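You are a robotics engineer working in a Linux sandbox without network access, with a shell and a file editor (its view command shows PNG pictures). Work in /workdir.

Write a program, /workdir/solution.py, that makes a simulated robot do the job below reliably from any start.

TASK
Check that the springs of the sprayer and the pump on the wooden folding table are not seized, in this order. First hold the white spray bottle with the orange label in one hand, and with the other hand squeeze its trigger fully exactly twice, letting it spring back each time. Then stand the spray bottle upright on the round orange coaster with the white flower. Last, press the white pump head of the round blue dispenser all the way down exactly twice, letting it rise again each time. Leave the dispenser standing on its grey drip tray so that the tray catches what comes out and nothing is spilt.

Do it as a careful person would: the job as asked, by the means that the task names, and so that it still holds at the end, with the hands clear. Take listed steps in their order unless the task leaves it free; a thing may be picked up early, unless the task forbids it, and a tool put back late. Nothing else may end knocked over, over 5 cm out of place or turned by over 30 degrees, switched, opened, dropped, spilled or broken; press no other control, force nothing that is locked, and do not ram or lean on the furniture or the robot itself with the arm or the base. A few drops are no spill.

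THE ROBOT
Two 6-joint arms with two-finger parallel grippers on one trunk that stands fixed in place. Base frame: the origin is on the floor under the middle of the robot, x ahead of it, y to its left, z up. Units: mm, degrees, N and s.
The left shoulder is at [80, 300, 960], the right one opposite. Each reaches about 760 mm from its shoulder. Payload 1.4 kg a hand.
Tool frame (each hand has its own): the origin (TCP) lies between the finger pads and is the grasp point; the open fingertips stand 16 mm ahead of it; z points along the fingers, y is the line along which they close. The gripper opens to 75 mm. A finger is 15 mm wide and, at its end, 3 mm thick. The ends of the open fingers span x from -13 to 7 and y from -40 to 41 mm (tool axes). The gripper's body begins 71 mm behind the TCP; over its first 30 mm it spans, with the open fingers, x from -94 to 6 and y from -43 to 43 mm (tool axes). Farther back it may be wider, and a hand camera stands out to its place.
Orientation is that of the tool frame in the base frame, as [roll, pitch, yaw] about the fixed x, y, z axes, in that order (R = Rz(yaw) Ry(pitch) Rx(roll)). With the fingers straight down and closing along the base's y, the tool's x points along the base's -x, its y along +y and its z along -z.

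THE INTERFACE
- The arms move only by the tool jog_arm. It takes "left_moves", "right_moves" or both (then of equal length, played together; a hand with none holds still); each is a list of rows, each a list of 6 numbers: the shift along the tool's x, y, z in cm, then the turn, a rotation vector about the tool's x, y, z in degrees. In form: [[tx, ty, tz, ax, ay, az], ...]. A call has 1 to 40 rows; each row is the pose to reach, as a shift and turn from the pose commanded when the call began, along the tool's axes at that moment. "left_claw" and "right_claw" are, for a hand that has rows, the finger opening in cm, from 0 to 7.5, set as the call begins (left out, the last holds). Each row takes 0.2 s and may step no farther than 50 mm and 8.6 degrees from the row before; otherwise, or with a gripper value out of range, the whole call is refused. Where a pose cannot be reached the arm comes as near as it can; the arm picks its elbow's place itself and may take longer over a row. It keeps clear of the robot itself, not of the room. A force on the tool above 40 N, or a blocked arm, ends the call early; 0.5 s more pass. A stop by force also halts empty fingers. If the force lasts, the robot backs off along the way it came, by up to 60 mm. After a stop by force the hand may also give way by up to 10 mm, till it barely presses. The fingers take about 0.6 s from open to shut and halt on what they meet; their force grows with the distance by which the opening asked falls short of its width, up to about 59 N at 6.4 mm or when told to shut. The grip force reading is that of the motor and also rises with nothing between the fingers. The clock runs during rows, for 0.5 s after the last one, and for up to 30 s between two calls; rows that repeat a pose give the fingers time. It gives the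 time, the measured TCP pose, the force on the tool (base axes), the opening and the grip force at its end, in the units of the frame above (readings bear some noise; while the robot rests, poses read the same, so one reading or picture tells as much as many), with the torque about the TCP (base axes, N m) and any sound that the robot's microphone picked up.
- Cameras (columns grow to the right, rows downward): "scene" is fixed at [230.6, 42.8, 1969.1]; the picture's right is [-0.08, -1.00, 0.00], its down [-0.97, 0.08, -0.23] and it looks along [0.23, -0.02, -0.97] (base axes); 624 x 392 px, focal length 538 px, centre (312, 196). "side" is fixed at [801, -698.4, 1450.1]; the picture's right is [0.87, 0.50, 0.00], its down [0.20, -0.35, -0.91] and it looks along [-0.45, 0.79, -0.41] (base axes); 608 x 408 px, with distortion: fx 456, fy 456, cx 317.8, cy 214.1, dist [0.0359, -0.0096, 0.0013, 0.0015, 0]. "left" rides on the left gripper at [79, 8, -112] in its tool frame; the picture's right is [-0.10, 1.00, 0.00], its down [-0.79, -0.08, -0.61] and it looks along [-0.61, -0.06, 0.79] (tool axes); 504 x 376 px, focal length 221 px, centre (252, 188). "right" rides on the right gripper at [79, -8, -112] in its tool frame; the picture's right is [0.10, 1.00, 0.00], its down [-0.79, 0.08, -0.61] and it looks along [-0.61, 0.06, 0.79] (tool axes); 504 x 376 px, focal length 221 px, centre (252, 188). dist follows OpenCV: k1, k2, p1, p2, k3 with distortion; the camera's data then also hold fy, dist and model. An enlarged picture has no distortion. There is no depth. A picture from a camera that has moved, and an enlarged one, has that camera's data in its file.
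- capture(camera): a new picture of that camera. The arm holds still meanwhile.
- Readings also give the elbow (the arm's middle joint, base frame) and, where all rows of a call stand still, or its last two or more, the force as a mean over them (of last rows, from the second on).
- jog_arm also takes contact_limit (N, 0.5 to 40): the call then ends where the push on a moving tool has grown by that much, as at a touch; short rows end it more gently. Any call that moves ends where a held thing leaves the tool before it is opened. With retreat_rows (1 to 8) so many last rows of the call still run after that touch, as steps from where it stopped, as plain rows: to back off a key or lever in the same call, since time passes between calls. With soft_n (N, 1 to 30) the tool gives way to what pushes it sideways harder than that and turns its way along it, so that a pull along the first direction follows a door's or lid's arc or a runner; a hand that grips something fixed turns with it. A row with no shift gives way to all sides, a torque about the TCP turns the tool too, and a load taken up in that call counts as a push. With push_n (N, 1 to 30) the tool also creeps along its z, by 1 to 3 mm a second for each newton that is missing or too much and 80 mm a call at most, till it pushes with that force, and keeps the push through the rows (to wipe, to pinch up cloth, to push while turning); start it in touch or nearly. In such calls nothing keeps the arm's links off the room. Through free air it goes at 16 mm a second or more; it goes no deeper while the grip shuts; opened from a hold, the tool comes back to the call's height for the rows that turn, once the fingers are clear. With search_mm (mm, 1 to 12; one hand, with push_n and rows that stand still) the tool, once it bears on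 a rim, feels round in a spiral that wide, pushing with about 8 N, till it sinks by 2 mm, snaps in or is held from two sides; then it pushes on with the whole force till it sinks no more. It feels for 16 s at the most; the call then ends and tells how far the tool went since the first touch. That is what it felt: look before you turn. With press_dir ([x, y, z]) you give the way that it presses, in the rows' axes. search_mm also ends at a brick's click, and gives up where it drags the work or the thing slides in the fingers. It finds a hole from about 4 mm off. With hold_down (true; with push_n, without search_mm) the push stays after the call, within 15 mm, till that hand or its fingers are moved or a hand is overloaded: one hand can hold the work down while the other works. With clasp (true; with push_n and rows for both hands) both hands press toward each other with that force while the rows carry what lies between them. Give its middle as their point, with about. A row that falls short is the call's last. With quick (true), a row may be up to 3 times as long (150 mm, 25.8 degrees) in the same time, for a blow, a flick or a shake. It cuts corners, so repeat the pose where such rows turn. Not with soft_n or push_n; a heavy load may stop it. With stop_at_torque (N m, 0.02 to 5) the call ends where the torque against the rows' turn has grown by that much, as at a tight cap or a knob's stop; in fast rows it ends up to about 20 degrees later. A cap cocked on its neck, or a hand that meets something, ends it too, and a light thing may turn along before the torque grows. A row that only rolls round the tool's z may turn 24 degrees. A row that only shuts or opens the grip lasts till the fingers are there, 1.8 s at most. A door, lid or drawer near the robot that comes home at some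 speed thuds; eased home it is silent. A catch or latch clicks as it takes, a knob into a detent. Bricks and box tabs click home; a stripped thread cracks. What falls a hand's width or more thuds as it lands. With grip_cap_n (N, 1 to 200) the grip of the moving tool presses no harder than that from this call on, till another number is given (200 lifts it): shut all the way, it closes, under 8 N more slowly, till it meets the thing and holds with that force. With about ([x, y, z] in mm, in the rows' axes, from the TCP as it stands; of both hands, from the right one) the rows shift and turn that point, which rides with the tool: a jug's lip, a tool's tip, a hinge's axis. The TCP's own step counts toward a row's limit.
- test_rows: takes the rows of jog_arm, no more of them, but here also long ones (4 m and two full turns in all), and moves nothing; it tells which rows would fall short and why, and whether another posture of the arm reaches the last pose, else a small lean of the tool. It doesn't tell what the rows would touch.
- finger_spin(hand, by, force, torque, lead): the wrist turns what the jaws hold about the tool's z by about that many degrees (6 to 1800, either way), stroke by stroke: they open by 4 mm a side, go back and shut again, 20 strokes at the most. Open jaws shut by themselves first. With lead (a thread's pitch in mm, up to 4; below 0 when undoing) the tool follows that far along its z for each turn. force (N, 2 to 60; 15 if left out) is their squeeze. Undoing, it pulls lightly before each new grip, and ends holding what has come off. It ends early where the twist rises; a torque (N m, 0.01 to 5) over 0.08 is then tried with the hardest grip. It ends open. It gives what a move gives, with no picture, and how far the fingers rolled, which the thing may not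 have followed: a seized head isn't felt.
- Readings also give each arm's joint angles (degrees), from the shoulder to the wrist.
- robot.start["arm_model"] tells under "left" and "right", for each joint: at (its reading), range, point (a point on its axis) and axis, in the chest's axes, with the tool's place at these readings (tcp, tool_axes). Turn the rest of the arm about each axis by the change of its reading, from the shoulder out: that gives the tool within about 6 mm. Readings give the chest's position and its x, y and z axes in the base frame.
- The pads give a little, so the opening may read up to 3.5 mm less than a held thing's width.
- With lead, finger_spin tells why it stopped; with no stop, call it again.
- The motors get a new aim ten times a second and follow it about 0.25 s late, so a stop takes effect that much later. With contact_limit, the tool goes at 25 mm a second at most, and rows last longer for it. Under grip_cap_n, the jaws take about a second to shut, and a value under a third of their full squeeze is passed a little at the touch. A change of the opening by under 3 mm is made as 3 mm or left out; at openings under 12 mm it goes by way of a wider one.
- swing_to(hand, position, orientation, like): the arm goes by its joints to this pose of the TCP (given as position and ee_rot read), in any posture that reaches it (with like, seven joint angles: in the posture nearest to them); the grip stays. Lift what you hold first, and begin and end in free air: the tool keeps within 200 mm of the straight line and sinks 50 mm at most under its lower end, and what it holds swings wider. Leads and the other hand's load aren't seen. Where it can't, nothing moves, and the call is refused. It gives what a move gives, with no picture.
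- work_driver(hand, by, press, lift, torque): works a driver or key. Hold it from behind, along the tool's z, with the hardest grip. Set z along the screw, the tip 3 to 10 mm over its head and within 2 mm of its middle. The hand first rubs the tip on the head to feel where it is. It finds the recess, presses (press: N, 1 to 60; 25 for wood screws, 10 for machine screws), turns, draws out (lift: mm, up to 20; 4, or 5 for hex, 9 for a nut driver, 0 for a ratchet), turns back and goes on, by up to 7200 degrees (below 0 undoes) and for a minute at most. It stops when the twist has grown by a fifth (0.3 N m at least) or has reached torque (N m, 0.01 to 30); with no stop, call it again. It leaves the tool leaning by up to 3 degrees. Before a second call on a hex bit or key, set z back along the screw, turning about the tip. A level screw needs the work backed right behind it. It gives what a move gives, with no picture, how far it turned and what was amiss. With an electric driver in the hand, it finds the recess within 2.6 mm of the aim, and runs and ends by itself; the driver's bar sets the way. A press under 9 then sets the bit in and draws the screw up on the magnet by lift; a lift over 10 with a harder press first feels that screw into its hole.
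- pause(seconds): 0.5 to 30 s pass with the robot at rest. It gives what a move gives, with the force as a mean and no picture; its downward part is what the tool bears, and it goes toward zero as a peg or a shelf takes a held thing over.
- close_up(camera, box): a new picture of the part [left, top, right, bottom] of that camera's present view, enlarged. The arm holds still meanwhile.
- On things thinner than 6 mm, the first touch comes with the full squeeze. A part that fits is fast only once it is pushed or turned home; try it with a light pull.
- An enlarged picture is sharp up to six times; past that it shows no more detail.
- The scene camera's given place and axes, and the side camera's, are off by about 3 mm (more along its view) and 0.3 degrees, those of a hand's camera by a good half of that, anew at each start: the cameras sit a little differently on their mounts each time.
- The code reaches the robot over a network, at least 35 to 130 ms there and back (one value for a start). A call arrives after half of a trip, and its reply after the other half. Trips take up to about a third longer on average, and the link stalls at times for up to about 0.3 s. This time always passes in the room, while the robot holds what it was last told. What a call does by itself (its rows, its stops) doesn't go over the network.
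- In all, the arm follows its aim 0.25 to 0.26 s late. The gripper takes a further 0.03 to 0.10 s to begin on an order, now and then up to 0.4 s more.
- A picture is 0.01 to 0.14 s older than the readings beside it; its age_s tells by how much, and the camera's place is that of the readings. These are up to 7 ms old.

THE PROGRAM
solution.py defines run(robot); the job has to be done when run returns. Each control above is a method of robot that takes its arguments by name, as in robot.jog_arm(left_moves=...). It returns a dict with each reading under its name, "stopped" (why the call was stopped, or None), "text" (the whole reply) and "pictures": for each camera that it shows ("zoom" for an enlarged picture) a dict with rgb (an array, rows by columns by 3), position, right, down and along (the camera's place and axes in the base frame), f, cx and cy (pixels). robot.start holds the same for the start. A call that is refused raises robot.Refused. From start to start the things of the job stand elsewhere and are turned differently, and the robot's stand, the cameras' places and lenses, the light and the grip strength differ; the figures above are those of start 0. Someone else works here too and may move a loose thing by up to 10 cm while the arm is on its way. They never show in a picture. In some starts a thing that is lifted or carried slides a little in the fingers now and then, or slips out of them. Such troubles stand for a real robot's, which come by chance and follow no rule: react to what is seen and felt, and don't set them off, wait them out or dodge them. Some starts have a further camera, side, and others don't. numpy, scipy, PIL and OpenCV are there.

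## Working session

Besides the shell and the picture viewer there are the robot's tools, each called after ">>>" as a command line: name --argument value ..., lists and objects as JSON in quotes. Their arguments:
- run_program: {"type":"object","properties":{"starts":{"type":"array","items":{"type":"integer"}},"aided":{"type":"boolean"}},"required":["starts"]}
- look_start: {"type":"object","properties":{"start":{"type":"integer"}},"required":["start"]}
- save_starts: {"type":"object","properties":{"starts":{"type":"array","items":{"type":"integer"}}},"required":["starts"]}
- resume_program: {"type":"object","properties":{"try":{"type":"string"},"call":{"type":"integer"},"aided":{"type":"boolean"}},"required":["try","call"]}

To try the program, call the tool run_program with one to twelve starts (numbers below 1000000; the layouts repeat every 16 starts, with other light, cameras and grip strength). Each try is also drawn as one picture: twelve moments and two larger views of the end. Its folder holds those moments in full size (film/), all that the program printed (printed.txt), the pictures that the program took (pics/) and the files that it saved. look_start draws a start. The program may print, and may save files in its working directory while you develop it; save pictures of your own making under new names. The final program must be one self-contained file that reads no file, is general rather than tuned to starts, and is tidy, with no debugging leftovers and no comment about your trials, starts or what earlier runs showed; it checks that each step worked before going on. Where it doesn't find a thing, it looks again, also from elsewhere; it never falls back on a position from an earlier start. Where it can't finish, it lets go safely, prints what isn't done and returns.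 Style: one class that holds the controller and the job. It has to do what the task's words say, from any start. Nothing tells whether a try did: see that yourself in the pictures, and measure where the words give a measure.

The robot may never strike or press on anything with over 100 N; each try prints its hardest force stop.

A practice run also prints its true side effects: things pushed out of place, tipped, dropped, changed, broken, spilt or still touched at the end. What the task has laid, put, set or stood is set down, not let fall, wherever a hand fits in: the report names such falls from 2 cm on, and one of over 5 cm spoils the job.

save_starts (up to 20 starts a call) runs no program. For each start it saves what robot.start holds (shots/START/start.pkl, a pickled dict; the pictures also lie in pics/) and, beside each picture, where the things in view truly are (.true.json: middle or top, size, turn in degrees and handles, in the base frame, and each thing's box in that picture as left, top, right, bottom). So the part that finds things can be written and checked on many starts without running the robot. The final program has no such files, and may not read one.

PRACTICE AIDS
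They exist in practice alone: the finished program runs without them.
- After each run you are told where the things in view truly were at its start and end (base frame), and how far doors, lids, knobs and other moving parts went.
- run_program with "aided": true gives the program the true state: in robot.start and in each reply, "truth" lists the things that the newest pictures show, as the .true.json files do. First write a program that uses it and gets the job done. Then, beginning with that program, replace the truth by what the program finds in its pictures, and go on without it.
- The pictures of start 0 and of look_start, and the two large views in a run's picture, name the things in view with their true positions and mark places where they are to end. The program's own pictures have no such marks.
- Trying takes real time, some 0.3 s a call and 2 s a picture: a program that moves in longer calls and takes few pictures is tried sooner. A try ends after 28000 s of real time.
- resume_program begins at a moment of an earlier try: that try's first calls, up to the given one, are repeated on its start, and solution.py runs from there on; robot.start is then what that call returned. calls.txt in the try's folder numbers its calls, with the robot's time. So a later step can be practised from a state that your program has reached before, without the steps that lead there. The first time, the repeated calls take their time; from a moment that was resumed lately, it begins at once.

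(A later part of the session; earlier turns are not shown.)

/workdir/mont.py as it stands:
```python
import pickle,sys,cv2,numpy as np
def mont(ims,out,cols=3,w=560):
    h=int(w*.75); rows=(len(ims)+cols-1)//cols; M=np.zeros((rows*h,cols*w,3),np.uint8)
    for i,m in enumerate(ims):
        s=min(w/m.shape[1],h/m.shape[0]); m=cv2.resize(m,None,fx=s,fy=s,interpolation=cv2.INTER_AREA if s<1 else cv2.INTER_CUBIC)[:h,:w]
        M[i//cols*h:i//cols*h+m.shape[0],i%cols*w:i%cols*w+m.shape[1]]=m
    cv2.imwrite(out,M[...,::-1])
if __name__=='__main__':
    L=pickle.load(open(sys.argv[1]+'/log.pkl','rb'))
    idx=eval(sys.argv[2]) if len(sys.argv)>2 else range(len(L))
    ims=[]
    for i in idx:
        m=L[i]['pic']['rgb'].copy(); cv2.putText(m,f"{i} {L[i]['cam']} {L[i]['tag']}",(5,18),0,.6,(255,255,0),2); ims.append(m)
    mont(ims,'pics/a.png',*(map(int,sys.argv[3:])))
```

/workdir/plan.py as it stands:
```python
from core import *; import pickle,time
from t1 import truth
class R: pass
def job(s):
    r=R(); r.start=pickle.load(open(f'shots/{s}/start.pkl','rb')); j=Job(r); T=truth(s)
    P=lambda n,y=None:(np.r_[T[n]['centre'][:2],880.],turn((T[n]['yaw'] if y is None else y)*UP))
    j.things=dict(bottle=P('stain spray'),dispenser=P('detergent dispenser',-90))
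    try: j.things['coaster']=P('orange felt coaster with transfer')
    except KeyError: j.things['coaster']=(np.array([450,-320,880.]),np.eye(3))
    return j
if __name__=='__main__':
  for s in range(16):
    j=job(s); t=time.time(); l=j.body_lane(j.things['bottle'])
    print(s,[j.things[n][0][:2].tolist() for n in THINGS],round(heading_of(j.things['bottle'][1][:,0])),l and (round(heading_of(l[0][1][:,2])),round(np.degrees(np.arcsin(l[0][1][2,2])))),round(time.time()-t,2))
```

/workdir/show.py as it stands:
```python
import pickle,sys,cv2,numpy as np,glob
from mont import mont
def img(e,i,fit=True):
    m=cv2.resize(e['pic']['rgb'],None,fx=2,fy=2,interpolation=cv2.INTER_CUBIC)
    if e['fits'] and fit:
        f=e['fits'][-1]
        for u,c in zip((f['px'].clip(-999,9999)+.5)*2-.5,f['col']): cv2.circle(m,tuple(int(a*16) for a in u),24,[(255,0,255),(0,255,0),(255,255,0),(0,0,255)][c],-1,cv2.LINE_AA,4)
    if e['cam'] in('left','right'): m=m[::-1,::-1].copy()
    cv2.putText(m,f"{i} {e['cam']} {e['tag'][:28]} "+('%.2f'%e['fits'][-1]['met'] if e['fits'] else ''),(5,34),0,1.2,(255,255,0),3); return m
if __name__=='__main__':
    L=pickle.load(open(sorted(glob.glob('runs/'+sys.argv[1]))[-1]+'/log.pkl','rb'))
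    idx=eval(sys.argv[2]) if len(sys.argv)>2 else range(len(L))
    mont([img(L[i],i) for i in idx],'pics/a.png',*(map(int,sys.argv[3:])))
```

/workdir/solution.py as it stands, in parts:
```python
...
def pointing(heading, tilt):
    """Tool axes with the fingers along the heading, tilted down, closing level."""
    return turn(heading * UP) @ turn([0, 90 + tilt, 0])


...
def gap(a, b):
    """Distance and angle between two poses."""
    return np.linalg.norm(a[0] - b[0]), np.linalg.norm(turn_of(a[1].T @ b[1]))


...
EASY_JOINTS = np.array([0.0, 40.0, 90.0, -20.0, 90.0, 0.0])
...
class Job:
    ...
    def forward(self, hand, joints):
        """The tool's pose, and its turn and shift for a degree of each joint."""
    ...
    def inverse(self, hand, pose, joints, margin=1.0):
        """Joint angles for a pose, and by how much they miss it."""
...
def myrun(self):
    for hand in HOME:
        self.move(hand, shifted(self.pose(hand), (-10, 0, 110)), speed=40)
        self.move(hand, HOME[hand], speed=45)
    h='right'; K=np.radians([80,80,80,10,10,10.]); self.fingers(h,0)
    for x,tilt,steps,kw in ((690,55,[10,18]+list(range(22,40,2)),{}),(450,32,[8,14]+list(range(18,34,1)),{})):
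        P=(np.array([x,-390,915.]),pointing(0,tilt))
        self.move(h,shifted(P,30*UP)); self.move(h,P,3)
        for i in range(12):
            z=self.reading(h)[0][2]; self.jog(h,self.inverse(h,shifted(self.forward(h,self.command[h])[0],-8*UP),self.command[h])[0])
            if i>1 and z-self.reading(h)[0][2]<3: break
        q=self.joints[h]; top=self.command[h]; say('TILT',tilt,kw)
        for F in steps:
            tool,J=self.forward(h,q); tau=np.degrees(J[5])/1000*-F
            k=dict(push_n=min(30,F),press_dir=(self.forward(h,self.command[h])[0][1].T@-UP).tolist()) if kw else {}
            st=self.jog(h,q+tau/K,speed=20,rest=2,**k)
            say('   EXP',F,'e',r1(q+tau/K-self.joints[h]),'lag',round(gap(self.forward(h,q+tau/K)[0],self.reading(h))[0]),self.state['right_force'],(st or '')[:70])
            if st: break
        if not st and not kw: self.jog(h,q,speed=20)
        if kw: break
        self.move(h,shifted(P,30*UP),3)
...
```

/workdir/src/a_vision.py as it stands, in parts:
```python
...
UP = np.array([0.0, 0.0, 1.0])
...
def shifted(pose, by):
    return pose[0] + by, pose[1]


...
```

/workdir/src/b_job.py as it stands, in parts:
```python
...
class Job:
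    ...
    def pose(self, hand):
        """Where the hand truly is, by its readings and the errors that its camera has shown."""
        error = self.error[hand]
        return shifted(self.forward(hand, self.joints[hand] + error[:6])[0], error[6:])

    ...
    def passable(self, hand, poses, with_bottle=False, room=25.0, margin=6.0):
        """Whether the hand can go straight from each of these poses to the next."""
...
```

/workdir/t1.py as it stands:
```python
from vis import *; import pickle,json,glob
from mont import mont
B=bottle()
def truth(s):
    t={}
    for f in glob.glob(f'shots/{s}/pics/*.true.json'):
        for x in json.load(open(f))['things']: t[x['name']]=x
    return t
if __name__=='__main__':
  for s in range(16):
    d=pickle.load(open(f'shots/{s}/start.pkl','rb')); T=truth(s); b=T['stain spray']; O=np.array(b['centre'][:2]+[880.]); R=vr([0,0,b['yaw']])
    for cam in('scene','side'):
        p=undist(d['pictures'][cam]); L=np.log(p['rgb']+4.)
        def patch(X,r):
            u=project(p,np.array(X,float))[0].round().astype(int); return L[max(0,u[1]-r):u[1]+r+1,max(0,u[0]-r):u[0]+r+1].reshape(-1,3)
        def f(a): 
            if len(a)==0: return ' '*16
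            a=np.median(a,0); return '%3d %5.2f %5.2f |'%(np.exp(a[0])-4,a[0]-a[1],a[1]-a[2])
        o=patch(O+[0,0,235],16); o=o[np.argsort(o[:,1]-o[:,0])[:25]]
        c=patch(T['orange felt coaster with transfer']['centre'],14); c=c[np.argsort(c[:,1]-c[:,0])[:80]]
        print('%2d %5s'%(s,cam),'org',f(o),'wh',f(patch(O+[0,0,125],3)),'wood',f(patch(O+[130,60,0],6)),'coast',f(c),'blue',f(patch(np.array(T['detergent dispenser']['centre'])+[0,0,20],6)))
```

```bash
cd /workdir && sed -i 's/((690,55,/((660,45,/' solution.py && python - <<'E'
from plan import *
j=job(5); K=np.radians([80,80,80,10,10,10.])
for x,t in((660,45),(660,50),(640,50),(450,32)):
    q,m=j.inverse('right',(np.array([x,-390,945.]),pointing(0,t)),EASY_JOINTS); q,_=j.inverse('right',(np.array([x,-390,895.]),pointing(0,t)),q)
    tool,J=j.forward('right',q); d=np.degrees(J[5])/1000*-26/K
    print(x,t,round(m,1),q.round(),d.round(1),gap(tool,j.forward('right',q+d)[0]))
E
```

```text
660 45 0.0 [-10.  49.  63.  23.  83.  -7.] [ 0.  10.9  7.2 20.4  1.6  0. ] (np.float64(218.3112606890086), np.float64(38.5773069539531))
660 50 0.0 [-10.  54.  51.  35.  84.  -7.] [ 0.  10.9  6.9 17.8  1.4  0. ] (np.float64(202.0245450645671), np.float64(35.64056527382078))
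640 50 0.0 [-10.  48.  62.  30.  84.  -8.] [ 0.  10.6  6.9 17.8  1.5  0. ] (np.float64(196.93593699512178), np.float64(35.226536227030955))
450 32 0.0 [-18.   3. 141. -21.  75. -10.] [ 0.   7.   6.8 25.9  3.   0. ] (np.float64(198.1198670815546), np.float64(39.83651626911957))
```

>>> run_program --starts '[5]' --aided true

```text
start 5: the program ran to its end; ended at 65 s after 52 calls; force stops 0; side effects: none; picture: runs/011_start5/film.png
truly, at the start (base frame, mm): stain spray middle [537.0, 22.0, 1015.0], turned 6.0 degrees; stain spray trigger middle [500.0, 18.0, 1105.0], turned to -0.0 degrees (shut 0.0, open 20.0); orange felt coaster with transfer middle [457.0, -80.0, 882.0], turned 177.0 degrees; detergent pump middle [559.0, 177.0, 1076.0], slid to -0.0 (shut 0.0, open 18.0); odds and ends tray middle [559.0, 175.0, 895.0], turned 90.0 degrees; detergent dispenser middle [559.0, 200.0, 980.0], turned 0.0 degrees; kitchen scale tare button middle [653.0, -285.0, 899.0], slid to -0.0 (shut 0.0, open 2.0); stain brush middle [659.0, 340.0, 897.0], turned -80.0 degrees; stain kit drawer middle [647.0, 360.0, 750.0], slid to 0.0 (shut 0.0, open 336.0); sponge middle [659.0, 470.0, 896.0]; blue washcloth middle [543.0, -602.0, 883.0], its own corners [[436.0, -505.0, 883.0], [444.0, -703.0, 883.0], [643.0, -695.0, 884.0], [635.0, -498.0, 884.0]], 100% lying open; kitchen scale middle [739.0, -230.0, 889.0], turned -90.0 degrees; spare pacs drawer middle [647.0, -520.0, 750.0], slid to 0.0 (shut 0.0, open 336.0); sock drawer middle [647.0, -80.0, 750.0], slid to -0.0 (shut 0.0, open 336.0); dosing cup middle [769.0, 510.0, 910.0], turned -90.0 degrees; brass door key middle [835.0, 345.0, 881.0], turned -70.0 degrees
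truly, at the end (base frame, mm): stain spray middle [537.0, 22.0, 1015.0], turned 6.0 degrees; stain spray trigger middle [500.0, 18.0, 1105.0], turned to -0.0 degrees (shut 0.0, open 20.0); orange felt coaster with transfer middle [457.0, -80.0, 882.0], turned 177.0 degrees; detergent pump middle [559.0, 177.0, 1076.0], slid to -0.0 (shut 0.0, open 18.0); kitchen scale tare button middle [653.0, -285.0, 899.0], slid to -0.0 (shut 0.0, open 2.0); blue washcloth middle [543.0, -602.0, 883.0], its own corners [[436.0, -505.0, 883.0], [444.0, -703.0, 883.0], [643.0, -695.0, 884.0], [635.0, -498.0, 884.0]], 100% lying open; detergent dispenser middle [559.0, 200.0, 980.0], turned 0.0 degrees; kitchen scale middle [739.0, -230.0, 889.0], turned -90.0 degrees; odds and ends tray middle [559.0, 175.0, 895.0], turned 90.0 degrees; stain brush middle [659.0, 340.0, 897.0], turned -80.0 degrees; sponge middle [659.0, 470.0, 896.0]; hand crank washer lid middle [830.0, -520.0, 1056.0], turned to -0.0 degrees (shut 0.0, open 105.0); hand washer crank middle [839.0, -535.0, 1001.0], turned to -0.1 degrees (shut 0.0, open 360.0); hand crank washer middle [850.0, -520.0, 967.0], turned -90.0 degrees; sock drawer middle [647.0, -80.0, 750.0], slid to -0.0 (shut 0.0, open 336.0)
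truly, parts that move: stain spray trigger turns from 0 (shut) to 20 (open) degrees: -0 at the start, -0 to -0 on the way, -0 at the end; detergent pump slides from 0 (shut) to 18 (open) mm: -0 at the start, -0 to -0 on the way, -0 at the end; kitchen scale tare button slides from 0 (shut) to 2 (open) mm: -0 at the start, -0 to -0 on the way, -0 at the end; stain kit drawer slides from 0 (shut) to 336 (open) mm: 0 at the start, 0 to 0 on the way, 0 at the end; spare pacs drawer slides from 0 (shut) to 336 (open) mm: 0 at the start, 0 to 0 on the way, 0 at the end; sock drawer slides from 0 (shut) to 336 (open) mm: -0 at the start, -0 to -0 on the way, -0 at the end; hand washer crank turns from 0 (shut) to 360 (open) degrees: -0.1 at the start, -0.1 to -0.1 on the way, -0.1 at the end; clothes peg leg turns from 0 (shut) to 22 (open) degrees: -0 at the start, -0 to -0 on the way, -0 at the end
```

```bash
cd /workdir && grep -E "EXP|TILT|Error" runs/011_start5/dev.txt | cut -c1-190
```

```text
TILT 45 {}
   EXP 10 e [-0.0, 4.2, 2.5, 7.8, 0.7, -0.1] lag 87 [-0.9, -0.6, 9.3] 
   EXP 18 e [-0.1, 7.4, 4.7, 13.5, 1.1, -0.2] lag 151 [-1.9, 0.2, 15.9] 
   EXP 22 e [-0.1, 8.8, 6.0, 15.9, 1.5, -0.2] lag 179 [0.0, 0.5, 20.7] 
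   EXP 24 e [-0.0, 9.7, 6.1, 18.0, 1.6, -0.2] lag 193 [-0.7, 1.3, 22.6] 
   EXP 26 e [-0.2, 10.0, 6.7, 19.4, 1.6, -0.2] lag 204 [-2.1, 0.6, 22.9] 
   EXP 28 e [-0.1, 12.1, 6.6, 25.4, 2.0, -0.1] lag 243 [-6.4, 0.8, 1.1] stopped in row 3 (right hand): the arm was blocked (hand on something 
TILT 32 {}
   EXP 8 e [-0.1, 5.0, 3.0, 0.0, 0.3, 0.5] lag 56 [4.5, -0.8, 3.1] 
   EXP 14 e [-0.1, 6.5, 4.6, 5.7, 1.0, 0.3] lag 99 [8.2, -2.0, 7.1] 
   EXP 18 e [-0.2, 7.8, 5.3, 9.2, 1.2, 0.1] lag 125 [11.3, -3.2, 9.1] 
   EXP 19 e [-0.2, 8.1, 5.5, 10.1, 1.3, 0.2] lag 133 [8.1, -1.3, 10.1] 
   EXP 20 e [-0.3, 8.4, 5.8, 11.0, 1.4, 0.2] lag 140 [8.5, -1.1, 10.5] 
   EXP 21 e [-0.2, 8.6, 6.0, 12.1, 1.6, 0.2] lag 147 [8.9, -0.6, 10.4] 
   EXP 22 e [-0.2, 8.9, 6.3, 13.0, 1.7, 0.2] lag 154 [10.5, -0.6, 12.7] 
   EXP 23 e [-0.2, 9.1, 6.6, 13.9, 1.9, 0.2] lag 161 [10.4, -0.8, 14.0] 
   EXP 24 e [-0.2, 9.3, 6.9, 15.0, 2.0, 0.2] lag 168 [10.8, -1.4, 13.4] 
   EXP 25 e [-0.2, 9.6, 7.2, 16.0, 2.1, 0.2] lag 175 [10.9, -0.2, 12.9] 
   EXP 26 e [-0.2, 9.9, 7.4, 17.0, 2.2, 0.2] lag 182 [10.7, -0.3, 13.3] 
   EXP 27 e [-0.2, 10.2, 7.7, 18.0, 2.3, 0.2] lag 189 [10.5, -1.1, 14.1] 
   EXP 28 e [-0.2, 10.4, 7.9, 19.0, 2.4, 0.2] lag 197 [10.1, -1.0, 13.3] 
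   EXP 29 e [-0.2, 10.7, 8.2, 20.1, 2.6, 0.2] lag 204 [10.9, -0.7, 14.2] 
   EXP 30 e [-0.2, 11.0, 8.4, 21.1, 2.7, 0.2] lag 211 [10.0, -0.2, 13.1] 
   EXP 31 e [-0.2, 11.2, 8.7, 22.1, 2.8, 0.2] lag 217 [11.1, -0.3, 14.2] 
   EXP 32 e [-0.2, 11.5, 8.9, 23.1, 2.9, 0.2] lag 224 [10.5, -0.4, 13.0] 
   EXP 33 e [-0.2, 11.8, 9.2, 24.2, 3.0, 0.2] lag 231 [10.8, -0.8, 14.1] 
```

```bash
cd /workdir && cat > pp.py <<'E'
from plan import *
K=np.radians([80,80,80,10,10,10.])
for s in (8,2,13,11,4,0,6,7):
    j=job(s); pose=j.things['dispenser']; res=[]
    for h in range(-90,20,10):
        for t in (5,10,15,20,25,30,35,40,45,50):
            R=pointing(h,t); tip=pose[0]+205*UP; P=(tip-R@[7,0,14],R)
            if not j.passable('left',[shifted(P,18*UP),shifted(P,-20*UP)],room=-1,margin=8): continue
            q,m=j.inverse('left',shifted(P,-18*UP),EASY_JOINTS); tool,J=j.forward('left',q)
            tau=np.degrees(J[3:]).T@(-UP)/1000+J[:3].T@np.cross(R@[7,0,14],-UP)/1000
            F=next(F for F in np.arange(10,60,.5) if gap(tool,j.forward('left',q+F*tau/K)[0])[0]>195 or F>59)
            res.append((F,h,t,q.round().tolist(),(F*tau/K).round().tolist()))
    res.sort(key=lambda r:-r[0]); print(s,pose[0][:2]); 
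    for r in res[:3]+[r for r in res if r[1]==-50][:1]+[r for r in res if r[1]==-10][:1]: print('   ',*r)
E
python pp.py
```

```text
8 [720. 240.]
    21.0 -50 5 [-8.0, 52.0, 46.0, 1.0, 33.0, -8.0] [0.0, 9.0, 6.0, 20.0, 3.0, 0.0]
    19.0 -40 10 [-5.0, 46.0, 52.0, 6.0, 46.0, -10.0] [0.0, 9.0, 6.0, 21.0, 3.0, 0.0]
    18.5 -40 5 [-6.0, 44.0, 62.0, -8.0, 44.0, -5.0] [0.0, 8.0, 6.0, 21.0, 2.0, 0.0]
    21.0 -50 5 [-8.0, 52.0, 46.0, 1.0, 33.0, -8.0] [0.0, 9.0, 6.0, 20.0, 3.0, 0.0]
    17.0 -10 20 [4.0, 41.0, 53.0, 16.0, 84.0, -2.0] [0.0, 8.0, 6.0, 21.0, 1.0, 0.0]
2 [670. 124.]
    25.0 -70 5 [1.0, 52.0, 46.0, 6.0, 22.0, -13.0] [0.0, 11.0, 7.0, 19.0, 6.0, 0.0]
    22.0 -60 5 [3.0, 42.0, 64.0, -7.0, 33.0, -8.0] [0.0, 9.0, 7.0, 21.0, 3.0, 0.0]
    22.0 -60 10 [3.0, 44.0, 54.0, 9.0, 35.0, -15.0] [0.0, 9.0, 7.0, 21.0, 5.0, 0.0]
    21.0 -50 20 [7.0, 44.0, 45.0, 27.0, 50.0, -18.0] [0.0, 9.0, 6.0, 21.0, 6.0, 0.0]
    18.5 -10 25 [18.0, 37.0, 55.0, 23.0, 97.0, 3.0] [0.0, 8.0, 6.0, 22.0, -1.0, 0.0]
13 [670. 172.]
    27.0 -70 5 [-4.0, 53.0, 42.0, 12.0, 17.0, -17.0] [0.0, 11.0, 7.0, 18.0, 8.0, 0.0]
    24.0 -60 5 [-3.0, 42.0, 63.0, -5.0, 28.0, -10.0] [0.0, 10.0, 7.0, 21.0, 4.0, 0.0]
    24.0 -60 10 [-2.0, 45.0, 53.0, 13.0, 30.0, -18.0] [0.0, 10.0, 7.0, 20.0, 7.0, 0.0]
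    22.5 -50 20 [1.0, 44.0, 46.0, 29.0, 45.0, -21.0] [0.0, 10.0, 7.0, 21.0, 7.0, 0.0]
    20.0 -10 30 [12.0, 39.0, 47.0, 33.0, 92.0, 1.0] [0.0, 9.0, 6.0, 22.0, -0.0, 0.0]
11 [620. 240.]
    29.5 -60 5 [-11.0, 32.0, 79.0, -6.0, 20.0, -14.0] [0.0, 11.0, 8.0, 22.0, 7.0, -0.0]
    29.5 -60 20 [-8.0, 41.0, 46.0, 47.0, 29.0, -41.0] [0.0, 11.0, 7.0, 18.0, 17.0, -0.0]
    28.5 -60 10 [-10.0, 34.0, 70.0, 14.0, 22.0, -26.0] [0.0, 11.0, 8.0, 20.0, 12.0, -0.0]
    27.5 -50 25 [-6.0, 34.0, 56.0, 40.0, 41.0, -32.0] [0.0, 10.0, 8.0, 21.0, 12.0, -0.0]
    26.0 -10 40 [5.0, 34.0, 49.0, 47.0, 86.0, -3.0] [0.0, 10.0, 7.0, 24.0, 1.0, -0.0]
4 [620. 228.]
    31.5 -70 5 [-10.0, 40.0, 62.0, 16.0, 11.0, -27.0] [0.0, 12.0, 8.0, 17.0, 15.0, 0.0]
    30.0 -70 10 [-10.0, 47.0, 44.0, 45.0, 14.0, -44.0] [0.0, 11.0, 7.0, 14.0, 20.0, 0.0]
    29.0 -60 5 [-10.0, 31.0, 80.0, -8.0, 21.0, -13.0] [0.0, 11.0, 8.0, 22.0, 7.0, 0.0]
    27.0 -50 25 [-4.0, 34.0, 57.0, 38.0, 42.0, -31.0] [0.0, 10.0, 7.0, 22.0, 11.0, 0.0]
    26.0 -10 40 [7.0, 34.0, 49.0, 47.0, 87.0, -2.0] [0.0, 10.0, 7.0, 24.0, 1.0, 0.0]
0 [570. 212.]
    34.5 -70 5 [-10.0, 27.0, 84.0, 6.0, 11.0, -26.0] [0.0, 12.0, 9.0, 19.0, 15.0, 0.0]
    34.0 -70 20 [-7.0, 37.0, 51.0, 60.0, 24.0, -56.0] [0.0, 12.0, 8.0, 14.0, 24.0, 0.0]
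    34.0 -60 30 [-3.0, 32.0, 55.0, 56.0, 39.0, -45.0] [0.0, 12.0, 8.0, 20.0, 18.0, 0.0]
    32.5 -50 35 [-0.0, 28.0, 59.0, 51.0, 51.0, -35.0] [0.0, 11.0, 9.0, 23.0, 13.0, 0.0]
    31.0 -10 45 [10.0, 26.0, 58.0, 51.0, 90.0, -0.0] [0.0, 11.0, 8.0, 26.0, 0.0, 0.0]
6 [563. 150.]
    33.0 -70 25 [2.0, 33.0, 55.0, 53.0, 33.0, -46.0] [0.0, 12.0, 8.0, 19.0, 19.0, 0.0]
    33.0 -60 35 [6.0, 32.0, 51.0, 56.0, 49.0, -38.0] [0.0, 12.0, 8.0, 22.0, 14.0, 0.0]
    32.5 -80 10 [-2.0, 37.0, 59.0, 46.0, 13.0, -51.0] [0.0, 11.0, 7.0, 13.0, 24.0, 0.0]
    32.5 -50 40 [9.0, 31.0, 52.0, 55.0, 60.0, -29.0] [0.0, 12.0, 8.0, 24.0, 10.0, 0.0]
    31.0 -10 45 [18.0, 29.0, 54.0, 53.0, 96.0, 6.0] [0.0, 11.0, 8.0, 25.0, -2.0, 0.0]
7 [537. 200.]
    40.5 -50 45 [4.0, 28.0, 52.0, 64.0, 59.0, -36.0] [0.0, 13.0, 10.0, 25.0, 12.0, 0.0]
    40.0 10 50 [16.0, 28.0, 52.0, 63.0, 106.0, 20.0] [0.0, 13.0, 10.0, 26.0, -6.0, 0.0]
    39.5 -30 50 [9.0, 27.0, 54.0, 62.0, 76.0, -17.0] [0.0, 13.0, 10.0, 26.0, 5.0, 0.0]
    40.5 -50 45 [4.0, 28.0, 52.0, 64.0, 59.0, -36.0] [0.0, 13.0, 10.0, 25.0, 12.0, 0.0]
    37.5 -10 50 [12.0, 24.0, 57.0, 58.0, 91.0, 2.0] [0.0, 13.0, 10.0, 27.0, -0.0, 0.0]
```

```bash
cd /workdir && python show.py 007_start4 '[3,16]' 2 800
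```

```text
(no output)
```

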